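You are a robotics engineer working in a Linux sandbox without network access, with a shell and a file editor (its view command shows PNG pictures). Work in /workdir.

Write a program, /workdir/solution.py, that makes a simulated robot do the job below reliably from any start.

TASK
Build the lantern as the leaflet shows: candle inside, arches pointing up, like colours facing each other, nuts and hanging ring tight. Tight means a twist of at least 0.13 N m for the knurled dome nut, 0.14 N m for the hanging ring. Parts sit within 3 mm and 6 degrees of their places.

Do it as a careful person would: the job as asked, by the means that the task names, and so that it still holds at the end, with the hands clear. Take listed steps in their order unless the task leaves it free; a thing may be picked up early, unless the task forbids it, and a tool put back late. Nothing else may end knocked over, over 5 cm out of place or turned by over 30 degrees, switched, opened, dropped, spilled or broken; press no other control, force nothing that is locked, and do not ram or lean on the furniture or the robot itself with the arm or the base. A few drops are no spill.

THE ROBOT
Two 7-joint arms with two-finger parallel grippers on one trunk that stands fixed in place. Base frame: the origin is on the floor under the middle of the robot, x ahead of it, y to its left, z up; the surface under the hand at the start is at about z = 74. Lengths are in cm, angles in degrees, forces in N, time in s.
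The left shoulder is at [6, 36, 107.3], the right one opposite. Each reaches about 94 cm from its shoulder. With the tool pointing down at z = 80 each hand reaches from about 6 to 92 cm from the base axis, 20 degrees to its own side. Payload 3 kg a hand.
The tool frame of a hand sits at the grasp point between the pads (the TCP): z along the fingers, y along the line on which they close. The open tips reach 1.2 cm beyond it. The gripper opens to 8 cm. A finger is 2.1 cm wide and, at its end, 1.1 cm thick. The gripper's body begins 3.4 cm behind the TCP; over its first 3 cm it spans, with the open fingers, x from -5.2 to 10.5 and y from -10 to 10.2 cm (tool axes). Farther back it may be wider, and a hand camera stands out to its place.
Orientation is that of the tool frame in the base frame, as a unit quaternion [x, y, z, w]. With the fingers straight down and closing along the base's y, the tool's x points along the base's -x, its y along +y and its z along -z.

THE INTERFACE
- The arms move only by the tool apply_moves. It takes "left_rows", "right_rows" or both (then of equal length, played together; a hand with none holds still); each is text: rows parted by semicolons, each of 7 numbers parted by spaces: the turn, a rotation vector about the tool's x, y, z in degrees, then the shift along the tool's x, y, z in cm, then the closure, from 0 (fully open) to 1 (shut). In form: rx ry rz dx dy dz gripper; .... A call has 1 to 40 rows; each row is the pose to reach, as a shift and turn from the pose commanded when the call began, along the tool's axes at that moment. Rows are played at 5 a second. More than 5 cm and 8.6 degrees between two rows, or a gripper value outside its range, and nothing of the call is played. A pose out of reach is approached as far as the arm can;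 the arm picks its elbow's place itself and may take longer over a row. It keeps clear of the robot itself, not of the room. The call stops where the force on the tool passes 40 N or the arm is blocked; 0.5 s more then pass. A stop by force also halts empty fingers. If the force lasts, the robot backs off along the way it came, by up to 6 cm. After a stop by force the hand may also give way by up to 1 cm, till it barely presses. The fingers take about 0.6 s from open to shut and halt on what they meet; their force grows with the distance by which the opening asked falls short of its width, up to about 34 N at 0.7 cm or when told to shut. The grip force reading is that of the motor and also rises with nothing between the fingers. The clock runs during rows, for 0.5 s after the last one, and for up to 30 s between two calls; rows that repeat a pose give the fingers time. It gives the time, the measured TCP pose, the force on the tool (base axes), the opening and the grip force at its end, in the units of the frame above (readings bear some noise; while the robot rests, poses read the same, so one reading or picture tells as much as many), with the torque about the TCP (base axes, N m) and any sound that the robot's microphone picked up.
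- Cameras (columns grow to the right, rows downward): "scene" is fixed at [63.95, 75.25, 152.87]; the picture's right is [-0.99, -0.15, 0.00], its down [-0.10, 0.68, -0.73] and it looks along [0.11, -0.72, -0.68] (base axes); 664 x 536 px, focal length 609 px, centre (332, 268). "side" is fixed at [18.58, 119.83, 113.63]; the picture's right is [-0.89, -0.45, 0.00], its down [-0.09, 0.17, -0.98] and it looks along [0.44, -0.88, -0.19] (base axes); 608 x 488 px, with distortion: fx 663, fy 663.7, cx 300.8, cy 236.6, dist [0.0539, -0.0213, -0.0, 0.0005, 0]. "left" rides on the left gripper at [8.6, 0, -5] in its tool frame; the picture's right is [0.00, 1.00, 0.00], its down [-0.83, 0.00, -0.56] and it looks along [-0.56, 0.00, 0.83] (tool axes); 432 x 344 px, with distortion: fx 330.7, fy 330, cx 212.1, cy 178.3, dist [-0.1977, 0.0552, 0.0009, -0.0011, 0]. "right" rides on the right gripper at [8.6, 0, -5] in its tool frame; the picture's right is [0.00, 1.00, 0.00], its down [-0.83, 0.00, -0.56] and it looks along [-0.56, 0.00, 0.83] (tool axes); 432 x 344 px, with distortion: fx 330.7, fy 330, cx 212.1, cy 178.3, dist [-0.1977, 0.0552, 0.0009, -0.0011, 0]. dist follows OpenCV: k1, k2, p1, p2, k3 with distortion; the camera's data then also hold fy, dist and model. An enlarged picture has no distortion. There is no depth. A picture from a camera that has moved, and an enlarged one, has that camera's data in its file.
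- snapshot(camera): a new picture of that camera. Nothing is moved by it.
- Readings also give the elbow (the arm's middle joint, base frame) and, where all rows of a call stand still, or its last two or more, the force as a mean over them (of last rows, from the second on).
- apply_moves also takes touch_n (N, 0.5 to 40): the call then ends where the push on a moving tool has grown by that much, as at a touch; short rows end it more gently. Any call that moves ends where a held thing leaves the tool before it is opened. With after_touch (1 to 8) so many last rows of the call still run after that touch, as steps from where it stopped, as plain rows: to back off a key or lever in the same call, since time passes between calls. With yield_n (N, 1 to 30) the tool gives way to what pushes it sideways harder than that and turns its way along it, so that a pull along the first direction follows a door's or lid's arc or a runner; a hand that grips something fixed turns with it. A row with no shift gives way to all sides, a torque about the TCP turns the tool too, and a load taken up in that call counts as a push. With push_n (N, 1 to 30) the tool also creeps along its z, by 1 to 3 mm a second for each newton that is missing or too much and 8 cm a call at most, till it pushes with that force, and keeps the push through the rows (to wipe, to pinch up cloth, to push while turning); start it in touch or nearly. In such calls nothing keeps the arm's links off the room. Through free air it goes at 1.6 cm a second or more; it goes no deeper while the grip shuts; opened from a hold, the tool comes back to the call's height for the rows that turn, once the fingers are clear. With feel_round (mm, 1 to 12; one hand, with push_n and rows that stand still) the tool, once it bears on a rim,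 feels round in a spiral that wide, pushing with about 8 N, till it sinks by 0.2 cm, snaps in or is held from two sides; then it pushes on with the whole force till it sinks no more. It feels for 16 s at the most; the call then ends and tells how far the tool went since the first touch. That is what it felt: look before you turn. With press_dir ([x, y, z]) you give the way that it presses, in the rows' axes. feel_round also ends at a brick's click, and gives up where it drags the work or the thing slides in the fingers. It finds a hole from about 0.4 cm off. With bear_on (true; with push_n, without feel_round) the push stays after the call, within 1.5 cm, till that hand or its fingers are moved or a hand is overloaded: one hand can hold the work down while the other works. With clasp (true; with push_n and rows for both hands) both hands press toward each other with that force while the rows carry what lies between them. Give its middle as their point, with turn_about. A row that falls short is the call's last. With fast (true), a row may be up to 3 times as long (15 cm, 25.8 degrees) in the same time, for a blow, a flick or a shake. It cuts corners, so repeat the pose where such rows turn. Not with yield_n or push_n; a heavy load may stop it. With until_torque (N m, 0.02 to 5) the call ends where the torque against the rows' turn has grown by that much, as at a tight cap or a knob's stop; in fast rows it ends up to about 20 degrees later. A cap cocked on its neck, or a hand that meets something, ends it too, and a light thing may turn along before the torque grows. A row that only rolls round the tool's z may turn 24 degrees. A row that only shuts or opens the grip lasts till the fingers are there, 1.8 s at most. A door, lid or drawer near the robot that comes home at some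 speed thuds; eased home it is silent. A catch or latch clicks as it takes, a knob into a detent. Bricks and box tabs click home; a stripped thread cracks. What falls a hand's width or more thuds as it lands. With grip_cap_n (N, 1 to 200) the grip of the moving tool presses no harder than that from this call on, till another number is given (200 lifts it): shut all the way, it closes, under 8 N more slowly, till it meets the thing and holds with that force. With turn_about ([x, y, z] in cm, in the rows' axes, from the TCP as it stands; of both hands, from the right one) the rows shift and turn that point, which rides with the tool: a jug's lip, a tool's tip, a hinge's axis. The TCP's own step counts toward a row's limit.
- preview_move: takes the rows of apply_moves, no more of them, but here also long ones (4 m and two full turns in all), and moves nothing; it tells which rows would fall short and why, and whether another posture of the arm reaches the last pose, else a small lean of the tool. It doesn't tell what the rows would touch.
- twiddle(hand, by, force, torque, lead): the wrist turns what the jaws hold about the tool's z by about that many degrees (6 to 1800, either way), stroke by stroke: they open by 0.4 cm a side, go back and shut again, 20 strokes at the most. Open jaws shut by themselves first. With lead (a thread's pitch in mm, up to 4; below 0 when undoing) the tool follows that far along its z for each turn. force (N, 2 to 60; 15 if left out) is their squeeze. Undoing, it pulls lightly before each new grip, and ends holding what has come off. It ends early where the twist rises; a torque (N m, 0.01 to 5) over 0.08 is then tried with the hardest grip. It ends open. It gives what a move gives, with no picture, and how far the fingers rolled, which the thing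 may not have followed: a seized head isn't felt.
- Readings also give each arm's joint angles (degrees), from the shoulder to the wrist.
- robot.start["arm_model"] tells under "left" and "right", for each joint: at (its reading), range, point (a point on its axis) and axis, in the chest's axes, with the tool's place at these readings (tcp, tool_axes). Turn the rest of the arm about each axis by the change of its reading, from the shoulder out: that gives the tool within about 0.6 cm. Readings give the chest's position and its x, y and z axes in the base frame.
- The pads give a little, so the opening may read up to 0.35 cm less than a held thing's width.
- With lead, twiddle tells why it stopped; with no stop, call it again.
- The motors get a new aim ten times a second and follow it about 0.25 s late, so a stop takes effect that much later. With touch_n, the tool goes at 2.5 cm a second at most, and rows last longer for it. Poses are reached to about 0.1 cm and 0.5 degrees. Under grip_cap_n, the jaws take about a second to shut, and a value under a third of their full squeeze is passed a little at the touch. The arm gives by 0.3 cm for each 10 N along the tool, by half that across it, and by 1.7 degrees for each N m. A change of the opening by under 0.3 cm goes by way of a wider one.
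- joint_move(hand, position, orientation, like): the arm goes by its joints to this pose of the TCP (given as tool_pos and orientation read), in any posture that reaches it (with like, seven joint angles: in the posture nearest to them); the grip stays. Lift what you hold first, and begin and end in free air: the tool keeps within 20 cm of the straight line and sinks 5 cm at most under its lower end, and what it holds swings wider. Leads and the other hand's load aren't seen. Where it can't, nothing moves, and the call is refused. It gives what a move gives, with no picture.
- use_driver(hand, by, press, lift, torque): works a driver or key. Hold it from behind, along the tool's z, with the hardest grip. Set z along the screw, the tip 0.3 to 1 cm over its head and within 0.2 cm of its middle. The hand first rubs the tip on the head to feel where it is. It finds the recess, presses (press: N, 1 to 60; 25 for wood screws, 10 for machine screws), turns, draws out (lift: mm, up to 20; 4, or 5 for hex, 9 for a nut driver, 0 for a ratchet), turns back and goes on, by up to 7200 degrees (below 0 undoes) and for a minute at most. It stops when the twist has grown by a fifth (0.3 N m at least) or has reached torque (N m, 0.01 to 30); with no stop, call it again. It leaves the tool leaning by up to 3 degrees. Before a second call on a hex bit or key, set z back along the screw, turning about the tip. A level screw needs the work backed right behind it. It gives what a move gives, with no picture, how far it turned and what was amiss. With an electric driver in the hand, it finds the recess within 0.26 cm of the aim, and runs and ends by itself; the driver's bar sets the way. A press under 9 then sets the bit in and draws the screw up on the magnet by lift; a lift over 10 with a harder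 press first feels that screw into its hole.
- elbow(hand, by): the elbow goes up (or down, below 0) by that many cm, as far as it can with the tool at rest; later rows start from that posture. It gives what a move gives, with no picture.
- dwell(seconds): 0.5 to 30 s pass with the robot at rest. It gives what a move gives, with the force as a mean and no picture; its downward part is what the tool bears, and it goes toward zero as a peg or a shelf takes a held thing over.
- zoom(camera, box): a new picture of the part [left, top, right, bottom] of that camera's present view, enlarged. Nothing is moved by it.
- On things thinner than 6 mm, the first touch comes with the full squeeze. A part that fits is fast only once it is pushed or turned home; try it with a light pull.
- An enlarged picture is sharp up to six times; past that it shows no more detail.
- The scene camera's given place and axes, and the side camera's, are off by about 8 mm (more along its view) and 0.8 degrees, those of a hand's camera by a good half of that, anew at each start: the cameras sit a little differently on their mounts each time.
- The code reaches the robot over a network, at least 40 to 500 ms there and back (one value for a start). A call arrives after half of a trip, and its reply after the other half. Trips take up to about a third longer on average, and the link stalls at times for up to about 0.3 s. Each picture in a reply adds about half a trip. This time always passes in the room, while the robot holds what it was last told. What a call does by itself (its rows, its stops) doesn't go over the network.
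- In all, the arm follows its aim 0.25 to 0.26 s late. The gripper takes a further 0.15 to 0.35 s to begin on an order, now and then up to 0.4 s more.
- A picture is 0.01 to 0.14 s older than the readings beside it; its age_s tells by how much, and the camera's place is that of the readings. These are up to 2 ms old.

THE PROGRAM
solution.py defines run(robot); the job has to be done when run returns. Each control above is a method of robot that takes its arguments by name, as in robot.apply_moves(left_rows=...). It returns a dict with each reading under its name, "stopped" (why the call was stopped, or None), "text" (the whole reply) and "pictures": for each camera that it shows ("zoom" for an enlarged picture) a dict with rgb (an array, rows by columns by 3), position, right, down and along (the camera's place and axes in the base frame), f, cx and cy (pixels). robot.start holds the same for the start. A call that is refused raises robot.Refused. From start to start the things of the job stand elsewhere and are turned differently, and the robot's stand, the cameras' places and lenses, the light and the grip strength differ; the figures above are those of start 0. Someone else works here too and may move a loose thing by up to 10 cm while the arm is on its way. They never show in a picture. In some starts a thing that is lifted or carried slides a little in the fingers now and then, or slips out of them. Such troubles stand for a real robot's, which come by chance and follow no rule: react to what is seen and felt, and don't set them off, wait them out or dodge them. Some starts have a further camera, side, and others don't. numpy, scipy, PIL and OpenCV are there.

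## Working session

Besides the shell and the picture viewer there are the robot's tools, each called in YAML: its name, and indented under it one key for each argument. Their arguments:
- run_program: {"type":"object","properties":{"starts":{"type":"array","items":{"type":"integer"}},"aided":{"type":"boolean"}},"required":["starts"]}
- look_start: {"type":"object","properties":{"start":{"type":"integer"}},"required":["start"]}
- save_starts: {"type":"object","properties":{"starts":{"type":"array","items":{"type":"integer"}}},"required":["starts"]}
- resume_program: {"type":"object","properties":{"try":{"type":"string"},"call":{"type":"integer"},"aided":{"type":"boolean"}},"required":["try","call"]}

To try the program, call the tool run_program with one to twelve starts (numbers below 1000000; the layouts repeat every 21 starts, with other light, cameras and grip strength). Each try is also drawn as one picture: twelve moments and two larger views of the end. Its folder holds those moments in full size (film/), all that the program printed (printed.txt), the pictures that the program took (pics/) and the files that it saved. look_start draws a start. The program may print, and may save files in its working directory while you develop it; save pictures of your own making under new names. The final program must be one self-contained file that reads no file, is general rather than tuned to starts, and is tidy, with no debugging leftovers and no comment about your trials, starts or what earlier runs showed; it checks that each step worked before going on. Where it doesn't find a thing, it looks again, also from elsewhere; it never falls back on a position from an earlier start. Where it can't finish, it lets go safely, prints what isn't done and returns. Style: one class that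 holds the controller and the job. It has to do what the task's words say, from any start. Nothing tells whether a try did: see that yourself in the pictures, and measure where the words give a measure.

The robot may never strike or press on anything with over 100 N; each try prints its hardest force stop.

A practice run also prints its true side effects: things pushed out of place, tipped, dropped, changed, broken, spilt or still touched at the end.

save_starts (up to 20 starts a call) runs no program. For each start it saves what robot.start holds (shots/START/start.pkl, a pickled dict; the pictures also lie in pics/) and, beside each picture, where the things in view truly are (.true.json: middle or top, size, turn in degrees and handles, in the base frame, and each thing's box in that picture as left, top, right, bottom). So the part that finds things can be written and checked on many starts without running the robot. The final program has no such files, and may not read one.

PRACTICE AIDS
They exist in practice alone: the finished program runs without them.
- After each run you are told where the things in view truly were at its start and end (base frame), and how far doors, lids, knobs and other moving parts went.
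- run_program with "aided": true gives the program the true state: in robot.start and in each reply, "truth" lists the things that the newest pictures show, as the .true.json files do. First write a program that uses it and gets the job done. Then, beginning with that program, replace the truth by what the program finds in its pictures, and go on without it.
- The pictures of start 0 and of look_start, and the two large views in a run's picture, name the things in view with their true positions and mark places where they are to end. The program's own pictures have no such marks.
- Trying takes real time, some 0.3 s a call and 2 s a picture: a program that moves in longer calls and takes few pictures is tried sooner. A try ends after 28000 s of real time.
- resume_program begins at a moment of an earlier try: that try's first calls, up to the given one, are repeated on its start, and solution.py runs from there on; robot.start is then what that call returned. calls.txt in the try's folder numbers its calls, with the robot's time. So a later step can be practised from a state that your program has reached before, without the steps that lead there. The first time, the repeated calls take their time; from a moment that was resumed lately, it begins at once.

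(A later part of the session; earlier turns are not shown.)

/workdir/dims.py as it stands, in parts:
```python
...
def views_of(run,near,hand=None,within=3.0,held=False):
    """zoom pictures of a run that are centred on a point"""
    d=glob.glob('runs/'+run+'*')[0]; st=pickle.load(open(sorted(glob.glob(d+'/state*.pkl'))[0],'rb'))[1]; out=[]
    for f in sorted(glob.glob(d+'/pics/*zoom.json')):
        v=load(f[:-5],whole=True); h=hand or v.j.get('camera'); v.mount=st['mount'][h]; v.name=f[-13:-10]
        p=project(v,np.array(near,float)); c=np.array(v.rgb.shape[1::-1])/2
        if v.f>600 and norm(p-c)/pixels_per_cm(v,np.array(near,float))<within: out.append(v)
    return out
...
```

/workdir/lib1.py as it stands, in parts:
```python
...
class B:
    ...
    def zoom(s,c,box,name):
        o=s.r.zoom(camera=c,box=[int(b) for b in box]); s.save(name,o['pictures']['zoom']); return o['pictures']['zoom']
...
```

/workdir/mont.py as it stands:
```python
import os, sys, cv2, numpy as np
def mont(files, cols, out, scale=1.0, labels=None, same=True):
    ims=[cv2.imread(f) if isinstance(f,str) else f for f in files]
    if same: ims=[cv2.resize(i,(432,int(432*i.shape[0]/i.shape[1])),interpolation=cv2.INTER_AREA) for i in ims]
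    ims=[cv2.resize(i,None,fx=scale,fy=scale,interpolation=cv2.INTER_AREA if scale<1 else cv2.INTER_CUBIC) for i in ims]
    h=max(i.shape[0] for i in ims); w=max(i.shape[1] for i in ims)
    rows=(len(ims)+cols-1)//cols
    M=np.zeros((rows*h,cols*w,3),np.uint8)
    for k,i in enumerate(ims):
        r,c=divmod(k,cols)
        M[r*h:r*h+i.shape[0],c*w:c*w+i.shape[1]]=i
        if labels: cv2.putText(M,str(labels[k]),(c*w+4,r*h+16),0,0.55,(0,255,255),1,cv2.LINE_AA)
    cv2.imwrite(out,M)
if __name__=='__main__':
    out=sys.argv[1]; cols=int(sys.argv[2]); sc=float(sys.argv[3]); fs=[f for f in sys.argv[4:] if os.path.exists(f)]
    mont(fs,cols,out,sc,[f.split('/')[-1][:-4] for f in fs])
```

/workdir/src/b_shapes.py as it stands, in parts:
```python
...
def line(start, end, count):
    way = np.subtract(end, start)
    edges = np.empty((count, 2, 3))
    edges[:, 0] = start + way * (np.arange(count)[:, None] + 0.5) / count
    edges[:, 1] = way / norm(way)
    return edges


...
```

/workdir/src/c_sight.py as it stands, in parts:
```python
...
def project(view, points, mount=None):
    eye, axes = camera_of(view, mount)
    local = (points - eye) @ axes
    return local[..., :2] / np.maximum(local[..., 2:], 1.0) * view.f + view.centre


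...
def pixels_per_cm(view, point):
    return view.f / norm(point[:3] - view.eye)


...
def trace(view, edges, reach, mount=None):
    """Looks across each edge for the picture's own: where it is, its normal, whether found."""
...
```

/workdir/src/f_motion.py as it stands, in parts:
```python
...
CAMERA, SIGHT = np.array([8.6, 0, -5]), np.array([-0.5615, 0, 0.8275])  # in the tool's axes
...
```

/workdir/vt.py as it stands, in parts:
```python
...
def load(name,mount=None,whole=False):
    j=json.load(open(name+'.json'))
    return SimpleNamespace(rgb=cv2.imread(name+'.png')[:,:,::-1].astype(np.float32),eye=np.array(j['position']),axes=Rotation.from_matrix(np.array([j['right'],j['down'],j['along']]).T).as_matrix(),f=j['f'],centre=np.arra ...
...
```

View /workdir/v/m.png

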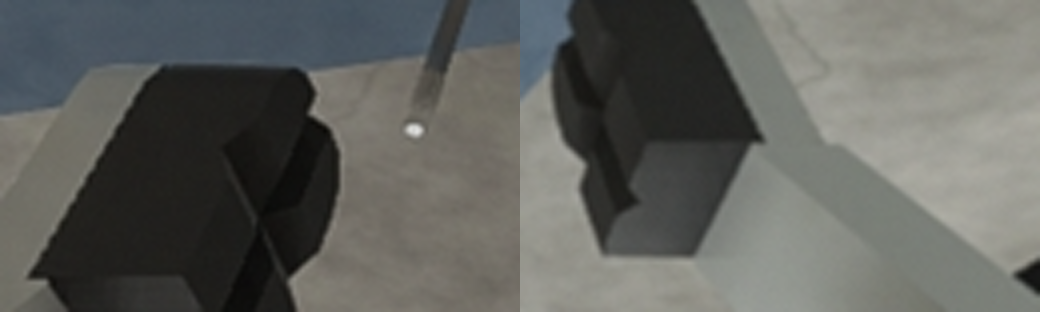

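```bash
cd /workdir; cat > fing.py <<'E'
from vt import *
AX=np.array([[0,1,0],[-SIGHT[2],0,SIGHT[0]],SIGHT]).T
def edges(g,w):
    X=1.05; a1,a2,Z1,Z2=g; L=[]
    for s in (1,-1):
        p=np.array([X,s*(w/2+a1),Z1]); q=np.array([X,s*(w/2+a2),Z2])
        L+=[line(p+.1*(q-p),q+.1*(p-q),14),line([X,s*(w/2+.3),Z1],[X,s*(w/2+a1-.08),Z1],5),line([X,s*(w/2+.3),Z2],[X,s*(w/2+a2-.15),Z2],5)]
    return np.vstack(L)
def tv(v,m):
    v.eye=CAMERA.astype(float); v.axes=AX; v.mount=np.r_[m[:6],0]; return v
items=[]
for r in (3,13,8,10):
    d='runs/022_start%d/'%r; M=pickle.load(open(d+'state01.pkl','rb'))[1]['mount']; fs=sorted(glob.glob(d+'pics/*zoom.json'))
    for h,ff in (('left',fs[:5]),('right',fs[5:10])): items.append(([tv(load(f[:-5]),M[h]) for f in ff],M[h]))
g=np.array([.8,.8,1.2,-1.0]); D=np.zeros((len(items),3))
for reach in (12,8,5,3,2):
    def mt(i,D): return np.r_[items[i][1][:3]+D[i],items[i][1][3:6],0]
    T=[[trace(v,edges(g,8),reach,mt(i,D)) for v in it[0]] for i,it in enumerate(items)]
    def res(p):
        Dn=p[4:].reshape(-1,3); E=edges(p[:4],8)[:,0]
        return np.concatenate([((project(v,E,mt(i,Dn))-t[0])*t[1]).sum(1)[t[2]] for i,it in enumerate(items) for v,t in zip(it[0],T[i])]+[Dn.ravel()*3])
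    s=least_squares(res,np.r_[g,D.ravel()],loss='cauchy',f_scale=max(.4,reach/5)); g=s.x[:4]; D=s.x[4:].reshape(-1,3)
    print(reach,g.round(3).tolist(),np.median(abs(s.fun)).round(2),(abs(s.fun)<.7).mean().round(2))
print(D)
ims=[]
for i in (1,2):
    v=items[i][0][1]; im=cv2.resize(v.rgb[255:,:140,::-1].astype(np.uint8),None,fx=4,fy=4,interpolation=cv2.INTER_CUBIC)
    for p in (project(v,edges(g,8)[:,0],mt(i,D))-[0,255]+.5)*4-.5: cv2.circle(im,(int(round(p[0])),int(round(p[1]))),1,(255,0,255),-1)
    ims.append(im[:350])
cv2.imwrite('v/m.png',np.hstack(ims))
E
python3 fing.py
```

```text
12 [0.825, 0.858, 0.917, -0.779] 0.23 0.78
8 [0.835, 0.847, 0.922, -0.594] 0.12 0.86
5 [0.828, 0.841, 0.924, -0.564] 0.1 0.93
3 [0.823, 0.836, 0.926, -0.556] 0.09 0.94
2 [0.82, 0.834, 0.926, -0.552] 0.09 0.96
[[-0.03 -0.06  0.07]
 [-0.07 -0.08  0.1 ]
 [ 0.05  0.06 -0.05]
 [ 0.02 -0.01  0.01]
 [ 0.02  0.07 -0.1 ]
 [-0.   -0.01  0.51]
 [-0.03  0.06 -0.11]
 [-0.05 -0.04  0.  ]]
```

```bash
cd /workdir; grep -h -A1 "grip r pillar" runs/022*/log.txt | grep gripped | awk '{print $(NF-1)}' | tr '\n' ' '; python3 - <<'E'
s=open('fing.py').read()
s=s.replace("g=np.array([.8,.8,1.2,-1.0])","""import re
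for it in items:
    for v in it[0]: v.w=8
for k,r in enumerate((3,13,8,10)):
    d='runs/022_start%d/'%r; w=np.mean([float(x) for x in re.findall(r'grip r pillar.*\\n.*gripped.* w (\\S+)',open(d+'log.txt').read())])
    vs=[v for v in (load(f[:-5]) for f in sorted(glob.glob(d+'pics/*zoom.json'))) if 305<v.f<315][-5:]; print(len(vs),w)
    for v in vs: v.w=w; items[2*k+1][0].append(tv(v,items[2*k+1][1]))
g=np.array([.82,.83,.92,-.55])""").replace("trace(v,edges(g,8)","trace(v,edges(g,v.w)").replace("project(v,E,mt(i,Dn))","project(v,edges(p[:4],v.w)[:,0],mt(i,Dn))").replace("Dn.ravel()*3","Dn.ravel()*1")
open('fing.py','w').write(s)
E
python3 fing.py
```

```text
1.77 1.77 1.79 1.77 1.77 1.76 1.77 1.79 1.78 1.77 1.78 1.79 1.79 1.77 1.79 1.78 5 1.78
5 1.7725000000000002
5 1.7825
5 1.775
12 [0.925, 0.94, 1.014, -0.504] 0.15 0.92
8 [0.927, 0.938, 1.012, -0.503] 0.14 0.93
5 [0.927, 0.938, 1.013, -0.498] 0.13 0.94
3 [0.927, 0.938, 1.016, -0.492] 0.12 0.95
2 [0.927, 0.938, 1.02, -0.485] 0.11 0.96
[[-0.02 -0.18 -0.04]
 [-0.08 -0.2  -0.05]
 [ 0.05 -0.06 -0.15]
 [ 0.02 -0.14 -0.11]
 [ 0.01 -0.05 -0.2 ]
 [-0.01 -0.13  0.37]
 [-0.03 -0.05 -0.23]
 [-0.04 -0.16 -0.13]]
```

```bash
cd /workdir; python3 - <<'E'
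from dims import *
from mont import mont
ims=[]
def crop(v,p,size):
    c=project(v,np.array(p,float)); h=size*pixels_per_cm(v,np.array(p,float))/2
    M=np.array([[140/h,0,140-140/h*c[0]],[0,140/h,140-140/h*c[1]]]); return cv2.warpAffine(v.rgb[:,:,::-1].astype(np.uint8),M,(280,280),flags=cv2.INTER_CUBIC)
for run,c,h,s in (('022_start3',(80.7,-8.4,75),'right',3.6),('022_start3',(82,2.8,74.9),'left',3.6),('022_start3',(82.9,3.05,76.3),'left',6),('022_start13',(69.4,23.2,74.8),'left',6)):
    V=views_of(run,c,h,2); print([(v.name,round(v.f)) for v in V]); ims+=[crop(v,c,s) for v in V[:2]]
mont(ims,4,'v/m.png',same=False)
E
grep -A8 "ring slipped" runs/022_start13/log.txt | cut -c1-160 | tail -5
```

```text
[('276', 1164), ('278', 1166), ('294', 685)]
[('221', 873), ('223', 867), ('305', 1164), ('308', 1153), ('323', 690)]
[('221', 873), ('223', 867), ('305', 1164), ('308', 1153)]
[]
 293  486   relocate r nut [65.8   1.8  74.   11.05  0.    0.  ]
 298  506      ~ nut [ 64.9  -10.69  74.04   0.  ] moved [0.1  0.11 0.  ] seen 0.64 true d=[ 0.1  -0.01] z=74.0 dyaw=-105 tilt=0
 298  506     grip r nut [ 64.9  -10.69  75.45  90.     0.     0.  ]
 309  524      gripped [ 64.96 -10.69  75.46  89.84  -0.16   0.  ] w 1.64 26.2
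 310  524     ~ held nut [  0.21   0.    -1.36 -89.84   8.75   0.12] moved [0.22 0.   0.1  0.   8.74 0.12] seen 0.94 true d=[ 0.05 -0.22] z=74.0 dyaw=-105 tilt=
```

```bash
cd /workdir; ls; wc -l src/*.py; cat src/a_*.py src/b_*.py
```

```text
c1.py
c2.py
c3.py
core.py
data
dev1.py
dev_tail.py
dims.py
ed.py
fing.py
found.pkl
geo.py
lib0.py
lib1.py
m1.py
m2.py
m3.py
m4.py
mk.py
mont.py
mounts.pkl
p1.py
p2.py
p3.py
pics
rect.py
runs
shots
solution.py
src
start0
t1.py
t2.py
t3.py
t4.py
t5.py
t6.py
t7.py
v
vt.py
x0.pkl
   75 src/a_space.py
  158 src/b_shapes.py
  136 src/c_sight.py
   75 src/d_find.py
  113 src/e_room.py
  130 src/f_motion.py
  187 src/g_look.py
  239 src/h_handle.py
  241 src/i_job.py
 1354 total
"""Builds the lantern with two arms, guided by their hand cameras and by touch.

Lengths are in cm, angles in degrees. A pose is [x, y, z, yaw, lean x, lean y]: a turn about
the vertical and then a lean that swings the lower end towards (lean x, lean y). A hand's pose
is that of its grasp point, a thing's pose that of the middle of its foot.
"""
from itertools import product
from types import SimpleNamespace

import cv2
import numpy as np
from numpy.linalg import inv, norm
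from scipy.ndimage import gaussian_filter1d
from scipy.optimize import least_squares
from scipy.spatial.transform import Rotation

TABLE = 74.0
SIDE = {"left": 1, "right": -1}
DOWN = np.diag([-1.0, 1.0, -1.0])  # the tool's axes at yaw 0 without lean


# ---------------------------------------------------------------- poses

def along(yaw):
    return np.array([np.cos(np.radians(yaw)), np.sin(np.radians(yaw))])


def heading(vector):
    return float(np.degrees(np.arctan2(vector[1], vector[0])))


def wrap(angle, period=360):
    return (angle + period / 2) % period - period / 2


def make_pose(xy, z, yaw=0.0, lean=(0.0, 0.0)):
    return np.array([xy[0], xy[1], z, yaw, lean[0], lean[1]], float)


def at_height(pose, z):
    return make_pose(pose, z, pose[3], pose[4:])


def attitude(pose):
    c, s = along(pose[3])
    tilt = cv2.Rodrigues(np.radians([pose[5], -pose[4], 0.0]))[0]
    return tilt @ [[c, -s, 0], [s, c, 0], [0, 0, 1]]


def frame(pose):
    matrix = np.eye(4)
    matrix[:3, :3], matrix[:3, 3] = attitude(pose), pose[:3]
    return matrix


def pose_of(matrix, yaw_near):
    down = -matrix[:3, 2]
    lean = np.degrees(np.arccos(np.clip(-down[2], -1, 1))) * along(heading(down))
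    yaw = heading(attitude(make_pose((0, 0), 0, 0, lean)).T @ matrix[:3, 0])
    return make_pose(matrix[:2, 3], matrix[2, 3], yaw_near + wrap(yaw - yaw_near), lean)


def compose(outer, inner):
    """The pose that `inner`, given relative to `outer`, has in the room."""
    return pose_of(frame(outer) @ frame(inner), outer[3] + inner[3])


def relative(outer, pose):
    return pose_of(inv(frame(outer)) @ frame(pose), pose[3] - outer[3])


def invert(pose):
    return relative(pose, np.zeros(6))


# ---------------------------------------------------------------- the things
# A thing has a kind, a pose and parts: things that sit on it, with poses relative to it.
# Its solids are rows of [x, y, half length, half width, rounding, bottom, top].
# Its outline is an array of [point, tangent] pairs on the edges that show from a given eye.

PLATE, PILLAR, ROD_TIP, STUD_TIP = 1.6, 10.5, 13.3, 17.1  # heights in the lantern
RODS = [np.array(xy) for xy in ((4.2, 4.2), (-4.2, 4.2), (-4.2, -4.2), (4.2, -4.2))]
PEGS = (-7.8, -2.6, 2.6, 7.8)
SLOTS = (-7.2, -2.4, 2.4, 7.2)


def kind_of(solids, period=0, core=None, width=None, grip=None, squeeze=200):
    """period: the turn after which it looks the same, 0 if round. core: radius and height of a
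    disc that it covers. width, grip, squeeze: across the fingers, their height on it, their force."""
    return SimpleNamespace(solids=np.array(solids, float), period=period, core=core,
                           width=width, grip=grip, squeeze=squeeze)


KINDS = {
    "base": kind_of([[0, 0, 5.76, 5.76, 0, 0, PLATE]]
                    + [[*rod, 0, 0, 0.22, 0, ROD_TIP] for rod in RODS], 90, (4.0, PLATE)),
    "roof": kind_of([[0, 0, 5.57, 5.57, 0, 0, 0.3], [0, 0, 0, 0, 2.9, 0, 2.6],
                     [0, 0, 0, 0, 1.2, 0, 5.0]], 90, (4.0, 0.3), 2.4, 3.9),
    "pillar board": kind_of([[0, 0, 11.0, 3.05, 0, 0, 1.4]]
                            + [[x, 0, 0, 0, 0.25, 0, 11.0] for x in PEGS], 180, (2.0, 1.4)),
    "panel rack": kind_of([[0, 0, 4.35, 9.55, 0, 0, 0.8], [0, 0, 4.35, 8.3, 0, 0, 3.0]],
                          180, (3.0, 0.8)),
    "cup": kind_of([[0, 0, 0, 0, 2.1, 0, 2.05]], 0, (1.2, 2.0), 4.2, 2.65, 14),
    "candle": kind_of([[0, 0, 0, 0, 1.35, 0, 5.0]], 0, (0.8, 5.0), 2.7, 5.0, 16),
    "ring": kind_of([[0, 0, 0.7, 0, 1.08, 0, 4.6]], 180, (0.2, 1.2), 0.56, 3.5),
    "nut": kind_of([[0, 0, 0, 0, 0.9, 0, 2.0]], 0, (0.3, 1.2), 1.8, 1.45),
    "pillar": kind_of([[0, 0, 0.9, 0.9, 0, 0, PILLAR]], 90, None, 1.8, 9.8),
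    "panel": kind_of([[0, 0, 3.65, 0.15, 0, 0, 10.4]], 180, None, 0.3, 9.7),
    "rod": kind_of([[0, 0, 0, 0, 0.22, 0, ROD_TIP]], 0, None, 0.43, 11.3),
}


def thing_of(kind, pose=np.zeros(6), parts=()):
    return SimpleNamespace(kind=kind, pose=pose, parts=list(parts), red=None, bias=None)


def solids(thing):
    rows = [KINDS[thing.kind].solids]
    for part in thing.parts:
        own = solids(part) + [*part.pose[:2], 0, 0, 0, part.pose[2], part.pose[2]]
        rows.append(own[:, [0, 1, 3, 2, 4, 5, 6]] if abs(wrap(part.pose[3], 180)) > 45 else own)
    return np.vstack(rows)


def extent(thing):
    first = KINDS[thing.kind].solids[0]
    return norm(first[2:4]) + first[4]


def line(start, end, count):
    way = np.subtract(end, start)
    edges = np.empty((count, 2, 3))
    edges[:, 0] = start + way * (np.arange(count)[:, None] + 0.5) / count
    edges[:, 1] = way / norm(way)
    return edges


def arc(centre, radius, count, middle=0.0, half=180.0):
    c, s = along(middle + half * ((2 * np.arange(count) + 1) / count - 1))
    return np.stack([centre + radius * np.c_[c, s, 0 * c], np.c_[-s, c, 0 * c]], 1)


def flanks(xy, radius, low, high, eye, count):
    """The two sides of an upright cylinder, unless it is seen from nearly straight above."""
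    offset = eye[:2] - xy
    if norm(offset) < radius + 0.1 * (eye[2] - high):
        return np.zeros((0, 2, 3))
    half = np.degrees(np.arccos(min(1.0, radius / norm(offset))))
    feet = [xy + radius * along(heading(offset) + side * half) for side in (1, -1)]
    return np.vstack([line([*foot, low], [*foot, high], count) for foot in feet])


def oblong(half_x, half_y, z, count, corner):
    x, y = half_x - corner, half_y - corner
    return np.vstack([line([s * half_x, -y, z], [s * half_x, y, z], count) for s in (1, -1)]
                     + [line([-x, s * half_y, z], [x, s * half_y, z], count) for s in (1, -1)])


def placed(edges, pose):
    edges = edges @ attitude(pose).T
    edges[:, 0] += pose[:3]
    return edges


def fourfold(edges):
    return np.vstack([placed(edges, make_pose((0, 0), 0, 90 * k)) for k in range(4)])


PILLAR_TOP = fourfold(np.vstack(
    [line([0.9, 0.3 * s, PILLAR], [0.9, 0.8 * s, PILLAR], 4) for s in (1, -1)]
    + [line([0.55, 0.215 * s, PILLAR], [0.85, 0.215 * s, PILLAR], 2) for s in (1, -1)]
    + [line([0.495, -0.15, PILLAR], [0.495, 0.15, PILLAR], 2)]))
PILLAR_SIDES = fourfold(np.vstack(
    [line([0.9, y, 0.3], [0.9, y, PILLAR - 0.3], 12) for y in (0.9, 0.215, -0.215)]
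    + [line([0.9, 0.3 * s, 0], [0.9, 0.8 * s, 0], 7) for s in (1, -1)]))
PANEL_TOP = np.vstack([line([-3.5, 0.15 * s, 10.4], [3.5, 0.15 * s, 10.4], 14) for s in (1, -1)]
                      + [line([3.65 * s, -0.08, 10.4], [3.65 * s, 0.08, 10.4], 4) for s in (1, -1)])
PANEL_ENDS = np.vstack([line([x, y, 0.5], [x, y, 10.1], 20)
                        for x, y in product((3.65, -3.65), (0.15, -0.15))]
                       + [line([x, -0.08, 0.05], [x, 0.08, 0.05], 6) for x in (3.6, -3.6)])


def own_edges(kind, eye, whole):
    """The edges of a kind; without `whole` just those that show where it stands among others."""
    near, middle = heading(eye), np.zeros(2)
    if kind == "base":
        return ([oblong(5.76, 5.76, PLATE, 24, 1.0), arc([0, 0, 2.0], 2.25, 16)]
                + [flanks(rod, 0.216, 4.0, 12.0, eye, 9) for rod in RODS]
                + [flanks(rod, 0.216, 12.5, 13.1, eye, 3) for rod in RODS])
    if kind == "roof":
        return [oblong(5.57, 5.57, 0.3, 24, 0.8), fourfold(arc([*RODS[0], 0.3], 0.305, 10 * whole))]
    if kind == "pillar board":
        return [oblong(11.0, 3.05, 1.4, 45, 0.2)]
    if kind == "panel rack":
        return [oblong(4.35, 9.55, 0.8, 24, 0.2)]
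    if kind == "cup":
        return [arc([0, 0, 2.06], 2.085, 48), arc([0, 0, 0.05], 1.82, 20 * whole, near, 60)]
    if kind == "candle":
        return [arc([0, 0, 4.98], 1.34, 32), flanks(middle, 1.34, 2.4, 4.7, eye, 8),
                arc([0, 0, 0.03], 1.34, 20 * whole, near, 60)]
    if kind == "pillar":
        return [PILLAR_TOP, PILLAR_SIDES][:1 + whole]
    if kind == "panel":
        return [PANEL_TOP, PANEL_ENDS][:1 + whole]
    if kind == "nut":
        return [arc([0, 0, 1.15], 0.88, 24), flanks(middle, 0.88, 0.1, 1.0, eye, 6),
                arc([0, 0, 0.03], 0.88, 14 * whole, near, 55)]
    c, s = along(np.linspace(-40, 220, 22))  # the ring: both outlines of its hoop, and its foot
    points, tangents = np.c_[1.49 * c, 0 * c, 2.81 + 1.49 * s], np.c_[-s, 0 * c, c]
    normals = np.cross(tangents, points - eye)
    normals *= 0.28 / norm(normals, axis=1, keepdims=True)
    return [np.stack([points + side * normals, tangents], 1) for side in (1, -1)] + [
        arc([0, 0, 0.05], 1.08, 14, near, 80)]


def unhidden(points, eye, rows):
    """Which points none of the box-shaped solids hides from the eye."""
    rows = rows[rows[:, 4] == 0]
    low = np.c_[rows[:, :2] - rows[:, 2:4], rows[:, 5]] + 0.06
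    high = np.c_[rows[:, :2] + rows[:, 2:4], rows[:, 6]] - 0.06
    shares = (np.stack([low, high])[:, None] - points[:, None]) / (eye - points + 1e-9)[:, None]
    enter, leave = shares.min(0).max(2), shares.max(0).min(2)
    return ~((enter < leave) & (leave > 0)).any(1)


def outline(thing, eye, whole=False):
    edges = own_edges(thing.kind, eye, whole)
    edges += [placed(np.vstack(own_edges(part.kind, eye, False)), part.pose)
              for part in thing.parts if part.kind in ("pillar", "panel", "roof")]
    edges = np.vstack(edges)
    return edges[unhidden(edges[:, 0], eye, solids(thing))]
```

```bash
cd /workdir; cat src/c_*.py src/d_*.py
```

```text
# ---------------------------------------------------------------- finding things in pictures
# A view holds a picture and its camera. A mount is the error of a hand camera's given place:
# a shift and a turn in its own axes, and a change of height.

def camera_of(view, mount=None):
    mount = view.mount if mount is None else mount
    eye = view.eye + view.axes @ mount[:3] + [0, 0, mount[6]]
    return eye, view.axes @ cv2.Rodrigues(np.radians(mount[3:6]))[0]


def project(view, points, mount=None):
    eye, axes = camera_of(view, mount)
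    local = (points - eye) @ axes
    return local[..., :2] / np.maximum(local[..., 2:], 1.0) * view.f + view.centre


def in_picture(view, pixels):
    return ((pixels > 3) & (pixels < np.array(view.rgb.shape[1::-1]) - 4)).all(-1)


def sample(image, pixels):
    pixels = pixels.astype(np.float32)
    return cv2.remap(image, pixels[..., 0], pixels[..., 1], cv2.INTER_LINEAR,
                     borderMode=cv2.BORDER_REPLICATE)


def pixels_per_cm(view, point):
    return view.f / norm(point[:3] - view.eye)


def seen_outline(view, thing, pose):
    return outline(thing, attitude(pose).T @ (camera_of(view)[0] - pose[:3]), view.whole)


def grid(xs, ys, z):
    return np.stack(np.meshgrid(xs, ys, [z], indexing="ij"), -1).reshape(-1, 3)


def edge_field(view, blur):
    """Per pixel the gradient's direction, doubled and at most 1 long, and a 1 for being there."""
    if blur not in view.fields:
        smooth = cv2.GaussianBlur(view.rgb, (0, 0), blur)
        gradient = cv2.Sobel(smooth, -1, 1, 0) + 1j * cv2.Sobel(smooth, -1, 0, 1)
        field = (gradient ** 2).sum(2) / ((abs(gradient) ** 2).sum(2) + (110 / (blur + 1)) ** 2)
        view.fields[blur] = np.dstack([field.real, field.imag, np.ones(field.shape)]).astype("f4")
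    return view.fields[blur]


def scan(views, thing, places, yaws, step):
    """How well the pictures' edges suit a thing at each of the places; and its best yaw there."""
    middle = places.mean(0)
    total, count = np.zeros((2, len(yaws), len(places)))
    for view in views:
        field = edge_field(view, max(0.5, round(1.2 * step * pixels_per_cm(view, middle)) / 2))
        eye, axes = camera_of(view)
        shifts = ((places - middle) @ axes).astype("f4").T[:, :, None]
        for k, yaw in enumerate(yaws):
            pose = make_pose(middle, middle[2], yaw)
            points, tangents = placed(seen_outline(view, thing, pose), pose).transpose(1, 0, 2)
            way = (project(view, points + 0.01 * tangents) - project(view, points)) @ [1, 1j]
            across = -way / (way.conj() + 1e-12)
            x, y, z = shifts + ((points - eye) @ axes).astype("f4").T[:, None]
            scale, (cx, cy) = float(view.f) / np.maximum(z, 1), view.centre.astype("f4")
            values = cv2.remap(field, x * scale + cx, y * scale + cy, cv2.INTER_LINEAR)
            total[k] += values[..., 0] @ across.real + values[..., 1] @ across.imag
            count[k] += values[..., 2].sum(1)
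    scores = total / np.maximum(count, 0.7 * len(points))
    return scores.max(0), np.asarray(yaws)[scores.argmax(0)]


def trace(view, edges, reach, mount=None):
    """Looks across each edge for the picture's own: where it is, its normal, whether found."""
    pixels = project(view, edges[:, 0], mount)
    way = project(view, edges[:, 0] + 0.01 * edges[:, 1], mount) - pixels
    way /= norm(way, axis=1, keepdims=True) + 1e-12
    normal = way[:, ::-1] * [-1, 1]
    steps = np.arange(-reach - 2, reach + 2.01, 0.5)
    across = pixels[:, None] + steps[:, None] * normal[:, None]
    profile = np.mean([sample(view.rgb, across + k * way[:, None]) for k in range(-2, 3)], 0)
    slope = norm(gaussian_filter1d(profile, 1.4, axis=1, order=1), axis=2)
    peaks = (slope >= np.roll(slope, 1, 1)) & (slope >= np.roll(slope, -1, 1)) & (abs(steps) <= reach)
    weight = slope * peaks * np.exp(-0.5 * (steps / reach) ** 2)
    best = np.clip(weight.argmax(1), 1, len(steps) - 2)
    before, top, after = (slope[np.arange(len(best)), best + k] for k in (-1, 0, 1))
    shift = steps[best] + 0.25 * (before - after) / np.minimum(before - 2 * top + after, -1e-6)
    found = (weight.max(1) > 1.2) & in_picture(view, pixels)
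    return pixels + shift[:, None] * normal, normal, found


def fit(views, thing, guess, spread, reach=0.25, calibrate=False):
    """Moves the outline onto the pictures' edges. `spread` is how far each value of the pose may
    be off. Gives the pose, the share of the outline that was found, and the camera's mount."""
    mount_spread = np.array([0.5, 0.5, 0.5, 0.5, 0.5, 0.5, 0.1]) * calibrate
    spread = np.r_[spread, mount_spread]
    free = spread > 0
    prior = np.r_[guess, views[0].mount]
    state = prior.copy()

    def misfit(values):
        state[free] = prior[free] + values * spread[free]
        errors = []
        for view, edges, (pixels, normal, found) in matches:
            seen = project(view, placed(edges, state[:6])[:, 0], state[6:] if calibrate else None)
            errors.append(((seen - pixels) * normal).sum(1)[found])
        return np.concatenate(errors + [0.3 * values])

    values = np.zeros(free.sum())
    for share in (1.0, 0.7, 0.45, 0.3, 0.2, 0.1):
        matches = []
        for view in views:
            edges = seen_outline(view, thing, state[:6])
            pixels = max(2.0, round(share * reach * pixels_per_cm(view, state)))
            matches.append((view, edges, trace(view, placed(edges, state[:6]), pixels,
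                                               state[6:] if calibrate else None)))
        values = least_squares(misfit, values, loss="cauchy", f_scale=max(pixels / 6, 0.35)).x
        errors = misfit(values)[:-len(values)]
    shown = sum(in_picture(view, project(view, placed(edges, state[:6])[:, 0])).sum()
                for view, edges, _ in matches)
    tolerance = max(1.0, 0.025 * pixels_per_cm(views[0], state))
    return state[:6], (abs(errors) < tolerance).sum() / max(shown, 0.5 * len(edges)), state[6:]


def search(views, thing, pose, radius, turn):
    """Looks for a thing round a pose. Gives the pose found and the share of its outline seen."""
    for step in (0.3, 0.08):
        steps = np.arange(-radius, radius + step, step)
        places = pose[:3] + grid(steps, steps, 0)
        pitch = min(turn, 45 * step / extent(thing))
        yaws = pose[3] + (np.arange(-turn, turn + pitch, pitch) if turn else np.zeros(1))
        scores, best_yaws = scan(views, thing, places, yaws, step)
        best = scores.argmax()
        pose = make_pose(places[best], pose[2], best_yaws[best])
        radius, turn = 0.4, min(turn, 1.5 * pitch)
    return fit(views, thing, pose, [1, 1, 0.3 * (len(views) == 2), 10 * bool(turn), 0, 0], 0.2)[:2]


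def against_table(view):
    """How much warmer and how much brighter than the table each pixel is."""
    pixels = project(view, grid(np.arange(58, 90), np.arange(-45, 45), TABLE))
    table = np.median(sample(view.rgb, pixels[None, in_picture(view, pixels)])[0], 0)
    ratio = np.log((cv2.GaussianBlur(view.rgb, (0, 0), 0.7) + 8) / (table + 8))
    return ratio[..., 0] - ratio[..., 2], ratio.mean(2)


def leaflet_blocks(views):
    """The leaflet's sloping stand as a flight of blocks, from the large pale patch at the back."""
    places = grid(np.arange(80, 106, 0.5), np.arange(-60, 70, 3.0), TABLE)
    covered = np.zeros(len(places), bool)
    for view in views:
        pale = (against_table(view)[1] > 0.45) & (view.rgb.min(2) > 0.65 * view.rgb.max(2))
        mask = np.zeros(pale.shape, np.uint8)
        for patch in cv2.findContours(pale.astype(np.uint8), cv2.RETR_EXTERNAL,
                                      cv2.CHAIN_APPROX_SIMPLE)[0]:
            if patch[:, 0, 1].min() == 0 and cv2.contourArea(patch) > 100:
                cv2.fillConvexPoly(mask, cv2.convexHull(patch), 1)
        pixels = project(view, places)
        covered |= (sample(mask, pixels[None])[0] > 0) & in_picture(view, pixels)
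    rows = [[places[covered & (places[:, 1] == y), 0].min() + back + 10, y, 0, 10.3, 1.7, 0,
             TABLE + 1.5 * back + 4] for y in set(places[covered, 1]) for back in range(0, 18, 3)]
    return np.array(rows).reshape(-1, 7)


def unexplained(view, blocks):
    """The pixels that show neither the bare table nor one of the blocks."""
    warmth, brightness = against_table(view)
    mask = ((warmth > 0.3) | (brightness > 0.55)).astype(np.uint8)
    mask = cv2.morphologyEx(mask, cv2.MORPH_CLOSE, np.ones((3, 3), np.uint8))
    for x, y, yaw, half_x, half_y, rounding, top in blocks:
        rim = along(np.arange(22.5, 360, 45)).T
        rim = np.sign(rim) * [half_x, half_y] + rim * (rounding + 0.4)
        corners = np.vstack([np.c_[rim, np.full(8, z)] for z in (TABLE, top)])
        pixels = project(view, corners @ attitude(make_pose((0, 0), 0, yaw)).T + [x, y, 0])
        cv2.fillConvexPoly(mask, cv2.convexHull(np.rint(pixels).astype(np.int32)), 0)
    return mask


def find(views, thing, count, taken):
    """The likeliest poses of such a thing on the table, outside the blocks in `taken`."""
    shape = KINDS[thing.kind]
    radius, height = shape.core
    step = 0.4 if radius >= 2 else 0.2
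    places = grid(np.arange(55, 98, step), np.arange(-55, 60, step), TABLE)
    covered, alone = np.zeros((2, len(places)))
    for view in views:
        mask, scale = unexplained(view, taken), pixels_per_cm(view, np.append(view.eye[:2], TABLE))
        span = np.arange(-int(scale * extent(thing)) - 12, int(scale * extent(thing)) + 13) / scale
        round_it = (abs(np.hypot(span, span[:, None]) - extent(thing) - 0.9) < 0.5).astype("f4")
        crowded = cv2.filter2D(mask.astype("f4"), -1, round_it / round_it.sum())
        pixels = project(view, places + [0, 0, height])
        inside = in_picture(view, pixels)
        at = tuple(pixels[inside, ::-1].astype(int).T)
        hit = cv2.distanceTransform(mask, cv2.DIST_L2, 5)[at] > radius * scale
        covered[inside] += hit
        alone[inside] += hit * (1 - crowded[at])
    alone = (alone / np.maximum(covered, 1))[covered > 0]
    places = places[covered > 0]
    yaws = np.arange(0, shape.period, min(15, 30 / extent(thing))) if shape.period else [0]
    patches = np.unique(places[:, :2] // 20, axis=0, return_inverse=True)[1].ravel()
    scores, best_yaws = np.zeros((2, len(places)))
    for patch in set(patches):
        part = patches == patch
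        scores[part], best_yaws[part] = scan(views, thing, places[part], yaws, step)
    scores *= alone ** (3 if thing.kind == "nut" else 0.7)  # the ring's foot looks like a nut
    results = []
    while len(results) < count and scores.max(initial=0) > 0.2:
        best = scores.argmax()
        results.append((scores[best], make_pose(places[best], TABLE, best_yaws[best])))
        scores[norm(places - places[best], axis=1) < extent(thing) + 1.2] = 0
    return results
```

```bash
cd /workdir; cat src/e_*.py src/f_*.py
```

```text
# ---------------------------------------------------------------- room and reach for the arms
# Blocks are the solids as they stand in the room: [x, y, yaw, half length, half width,
# rounding, top]. Hand and wrist are balls of [x, y, z, radius], the hand's in the tool's axes.

HAND = np.array([[0, -5.3, -8, 5.3], [0, 5.3, -8, 4.8], [0, 0, -8, 4.2], [0, -2.5, -7.6, 4.3],
                 [0, 2.5, -7.6, 4.3], [0, 8.4, -5.2, 1.9], [0, -8.4, -5.2, 1.9], [0, 0, -6, 2.7],
                 [0, 8.4, -9, 2.5], [-4, 0, -6, 1.9], [-4, 0, -8.5, 1.9], [9, 0, -7, 2.7],
                 [5.5, 0, -9.5, 1.8], [0, 0, -13, 5.5], [0, 0, -18, 5.2], [0, 0, -23, 5.5]])
FINGER = np.array([[0.5, 0.55, 0.65, 0.55], [-0.5, 0.55, 0.65, 0.55], [0, 0.6, -0.4, 1.0],
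                   [0, 1.3, -2.3, 1.3]])
FULL_STRETCH = 71.4  # of upper arm and forearm, with a little in hand


def blocks_of(thing, pose=None):
    pose = thing.pose if pose is None else pose
    rows = solids(thing)
    xy = pose[:2] + rows[:, :2] @ attitude(pose)[:2, :2].T
    return np.c_[xy, np.full(len(rows), pose[3]), rows[:, 2:5], pose[2] + rows[:, 6]]


def post(xy, radius, height):
    return np.array([[xy[0], xy[1], 0, 0, 0, radius, TABLE + height]])


def gaps(points, blocks):
    """How far each point lies beside each block, seen from above."""
    c, s = along(blocks[:, 2])
    x, y = points[:, :1] - blocks[:, 0], points[:, 1:2] - blocks[:, 1]
    return np.hypot(np.maximum(abs(c * x + s * y) - blocks[:, 3], 0),
                    np.maximum(abs(c * y - s * x) - blocks[:, 4], 0)) - blocks[:, 5]


def distances(points, blocks):
    beside, above = gaps(points, blocks), points[:, 2:3] - blocks[:, 6]
    return np.hypot(np.maximum(beside, 0), np.maximum(above, 0)).min(1, initial=99)


def shoulder(hand):
    return np.array([6, 36 * SIDE[hand], 107.3])


def azimuth(hand, point):
    return heading(point[:2] - shoulder(hand)[:2])


def wrist(hand, pose):
    """Where the forearm ends, as seen from the shoulder."""
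    up = attitude(pose)[:, 2]
    way = pose[:3] + 20.7 * up - shoulder(hand)
    across = way - (way @ up) * up
    return way - 8.8 * across / norm(across)


def roll_room(hand, pose):
    """How far the last joint is from the nearer of its stops."""
    return 164 - abs(SIDE[hand] * (pose[3] - azimuth(hand, pose)) + 45)


def reachable(hand, pose):
    return norm(wrist(hand, pose)) < FULL_STRETCH and roll_room(hand, pose) > 22


def arm_balls(hand, pose, jaw):
    fingers = FINGER + [0, jaw / 2, 0, 0]
    balls = np.vstack([fingers, fingers * [1, -1, 1, 1], HAND])
    balls[:, :3] = pose[:3] + balls[:, :3] @ (attitude(pose) @ DOWN).T
    way = wrist(hand, pose)
    inward = np.append(along(heading(way) - 90 * SIDE[hand]), 0)
    bend = np.arccos(np.clip((way @ way + 39.3 ** 2 - 32.7 ** 2) / (2 * 39.3 * norm(way)), -1, 1))
    rise = np.arcsin(-way[2] / norm(way)) + bend
    back = np.append(-np.cos(rise) * along(heading(way)), np.sin(rise))
    arm = [[*(shoulder(hand) + way + a * back + b * inward), 5.3]
           for a, b in ((0, 0), (0, 4), (0, 8), (6, 3), (6, 7), (12, 5), (18, 2), (25, 0))]
    return np.vstack([balls, arm])


def clearance(hand, pose, jaw, blocks):
    """The room round the arm at a pose, and so also on its way straight down to it.
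    The room beside the fingers counts double."""
    balls = arm_balls(hand, pose, jaw)
    room = distances(balls, blocks) - balls[:, 3]
    fingers = 2 * len(FINGER)
    return min(2 * room[:fingers].min(), room[fingers:].min(),
               (balls[fingers:, 2] - balls[fingers:, 3]).min() - TABLE)


def opening(kind):
    return {"ring": 4.8, "roof": 4.6, "cup": 5.8}.get(kind, KINDS[kind].width + 1.6)


def grasps(kind, pose, hands, blocks, leans):
    """The free ways to grip a thing, the best first, each as (cost, hand, pose of the tool).
    An upright hand takes the ring flat; a leaning one takes it as it can."""
    blocks = blocks[gaps(pose[None], blocks)[0] < 40]
    options = []
    for hand, lean in product(hands, leans):
        pitch = {"pillar": 90, "panel": 180, "roof": 45, "ring": 10 if lean else 180}.get(kind, 15)
        middle, (c, s) = azimuth(hand, pose) - 45 * SIDE[hand], along(lean)
        for turn, sign in product(range(0, 360, pitch), (1, -1) if lean else (1,)):
            yaw = middle + wrap(pose[3] + turn - middle)
            askew = abs(wrap(turn, 180)) * (kind == "ring")
            height = max(KINDS[kind].grip - 0.3 * (askew > 25), 0.22 + 1.2 * c + 1.05 * s)
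            tool = make_pose(pose, pose[2] + height, yaw, sign * lean * along(yaw))
            if not (reachable(hand, tool) and reachable(hand, at_height(tool, TABLE + 25))):
                continue
            room = clearance(hand, tool, opening(kind), blocks)
            if room > 0.8:
                cost = (lean / 6 + min(askew, 115 - askew) / 20 - min(room, 2.5)
                        - roll_room(hand, tool) / 200 + max(0, norm(wrist(hand, tool)) - 68) / 2)
                options.append((cost, hand, tool))
    return sorted(options, key=lambda option: option[0])


# ---------------------------------------------------------------- the controller and the job

CAMERA, SIGHT = np.array([8.6, 0, -5]), np.array([-0.5615, 0, 0.8275])  # in the tool's axes
LEANS = (0, 7, 14, 21, 28, 34, 40)
LOOSE = ("cup", "candle", "nut", "ring", "roof")
FITTER = {"pillar": ["right"], "panel": ["left"], "nut": ["right"]}  # else either hand
SEAT = {"cup": PLATE, "candle": PLATE + 0.25, "roof": PLATE + PILLAR, "nut": 12.5, "ring": 16.2}
DEEPEST = 9.2  # the least height of the tool between the rods
TIGHT = {"nut": 0.18, "ring": 0.2}  # N m, with a margin over what is asked


class LanternBuilder:
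    """Any step that goes wrong raises RuntimeError; `insist` then looks round and tries again."""

    def __init__(self, robot):
        self.robot = robot
        self.now = dict(robot.start)
        self.aim = {hand: self.measured(hand) for hand in SIDE}
        self.jaw = {hand: 8.0 for hand in SIDE}
        self.mount = {hand: np.zeros(7) for hand in SIDE}
        self.leaflet = np.zeros((0, 7))
        self.base = thing_of("base")
        self.holder = {
            "pillar": thing_of("pillar board", parts=self.full_holder("pillar")),
            "panel": thing_of("panel rack", parts=self.full_holder("panel"))}
        self.loose = []  # the things that stand on the bare table
        self.left_over = {"cup": 1, "candle": 1, "nut": 4, "ring": 1, "roof": 1}
        self.held = None  # the thing in a hand; its pose is relative to the tool
        self.hand = "left"  # the hand at work
        self.red_tint = None

    @staticmethod
    def full_holder(kind):
        if kind == "pillar":
            return [thing_of(kind, make_pose((x, 0), 1.4)) for x in PEGS]
        return [thing_of(kind, make_pose((0, y), 0.8)) for y in SLOTS]

    # ------------------------------------------------------------ moving

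    def measured(self, hand=None):
        hand = hand or self.hand
        matrix = np.eye(4)
        matrix[:3, 3] = self.now[hand + "_tool_pos"]
        matrix[:3, :3] = Rotation.from_quat(self.now[hand + "_orientation"]).as_matrix() @ DOWN
        roll = SIDE[hand] * self.now[hand + "_joint angles"][6]
        return pose_of(matrix, azimuth(hand, matrix[:3, 3]) + roll)

    def play(self, steps, **options):
        """Plays (pose, opening) steps. Tells whether the hand got through them unstopped."""
        hand, start = self.hand, self.aim[self.hand]
        axes = attitude(start) @ DOWN
        rows = [[*Rotation.from_matrix(axes.T @ attitude(pose) @ DOWN).as_rotvec(degrees=True),
                 *(axes.T @ (pose[:3] - start[:3])), 1 - jaw / 8] for pose, jaw in steps]
        text = "; ".join(" ".join("%.4f" % value for value in row) for row in rows)
        self.now.update(self.robot.apply_moves(**{hand + "_rows": text}, **options))
        through = not self.now["stopped"] and "out of reach" not in self.now["text"]
        self.jaw[hand] = steps[-1][1]
        self.aim[hand] = steps[-1][0].copy() if through and "push_n" not in options else self.measured()
        if self.held and self.jaw[hand] == 0 and not self.gripping(self.held.kind):
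            kind, self.held = self.held.kind, None
            raise RuntimeError("the %s slipped out of the fingers" % kind)
        return through

    def move(self, *poses, jaw=None, step=4.5, rest=0, **options):
        jaw = self.jaw[self.hand] if jaw is None else jaw
        path = [self.aim[self.hand]]
        for end in poses:
            start = path[-1]
            count = max(1, norm(end[:3] - start[:3]) / step, norm(end[3:] - start[3:]) / 8)
            path += list(np.linspace(start, end, int(np.ceil(count)) + 1)[1:])
        steps = [(pose, jaw) for pose in path[1:] + path[-1:] * rest]
        size = 40 if np.ptp([pose[3] for pose in path]) < 170 else 20
        return all(self.play(steps[k:k + size], **options) for k in range(0, len(steps), size))

    def lower(self, z, step=0.5, touch=4):
        """Goes straight down to a height. Tells whether it got there without touching."""
        return self.move(at_height(self.aim[self.hand], z), step=step, touch_n=touch)

    def set_jaw(self, jaw, squeeze=200):
        self.play([(self.aim[self.hand], jaw)] * 2, grip_cap_n=squeeze)

    def gripping(self, kind):
        least = 0.12 if kind in ("panel", "rod", "ring") else 0.7 * KINDS[kind].width
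        return least < self.now[self.hand + "_width"] < opening(kind) - 0.7

    def safe_height(self, *poses):
        """A height of the tool at which hand and load pass over everything."""
        tallest = blocks_of(self.base)[:, 6].max(initial=TABLE + ROD_TIP)
        hang = -self.held.pose[2] + 0.3 if self.held else 0
        for pose in poses:
            balls = arm_balls(self.hand, pose, 0)
            hang = max(hang, pose[2] - (balls[:, 2] - balls[:, 3]).min())
        return tallest + hang + 1.3

    def rise(self):
        start = self.aim[self.hand]
        if start[2] < self.safe_height(start) - 0.1:
            if not self.move(at_height(start, self.safe_height(start)), step=3):
                raise RuntimeError("the hand was stopped on its way up")

    def travel(self, pose, jaw=None):
        """Goes up, across, and down to a pose in free air."""
        start = self.aim[self.hand]
        height = self.safe_height(start, pose)
        path = [at_height(end, height) for end in (start, pose) if end[2] < height - 0.1]
        if not self.move(*path, pose, jaw=jaw, rest=3):
            raise RuntimeError("the hand was stopped on its way")

    def use(self, hand):
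        """Makes a hand the one at work, once the other is out of its way."""
        if hand != self.hand:
            self.park()
            self.hand = hand

    def park(self):
        self.travel(make_pose((50, 42 * SIDE[self.hand]), 108), jaw=8)

    def settle(self, pose):
        """Takes out what the arm misses a pose by, as seen at the foot of what it holds."""
        foot = self.held.pose if self.held else np.zeros(6)
        for turn in range(5):
            actual = self.measured()
            miss = (compose(pose, foot) - compose(actual, foot))[:3]
            askew = norm(pose[3:] - actual[3:]) > 0.5 and turn < 2
            if norm(miss[:2]) < 0.03 and abs(miss[2]) < 0.08 and not askew:
                break
            self.aim[self.hand] = actual if askew else pose - np.r_[miss, 0, 0, 0]
            self.move(pose, rest=1)
        self.aim[self.hand] = pose.copy()
```

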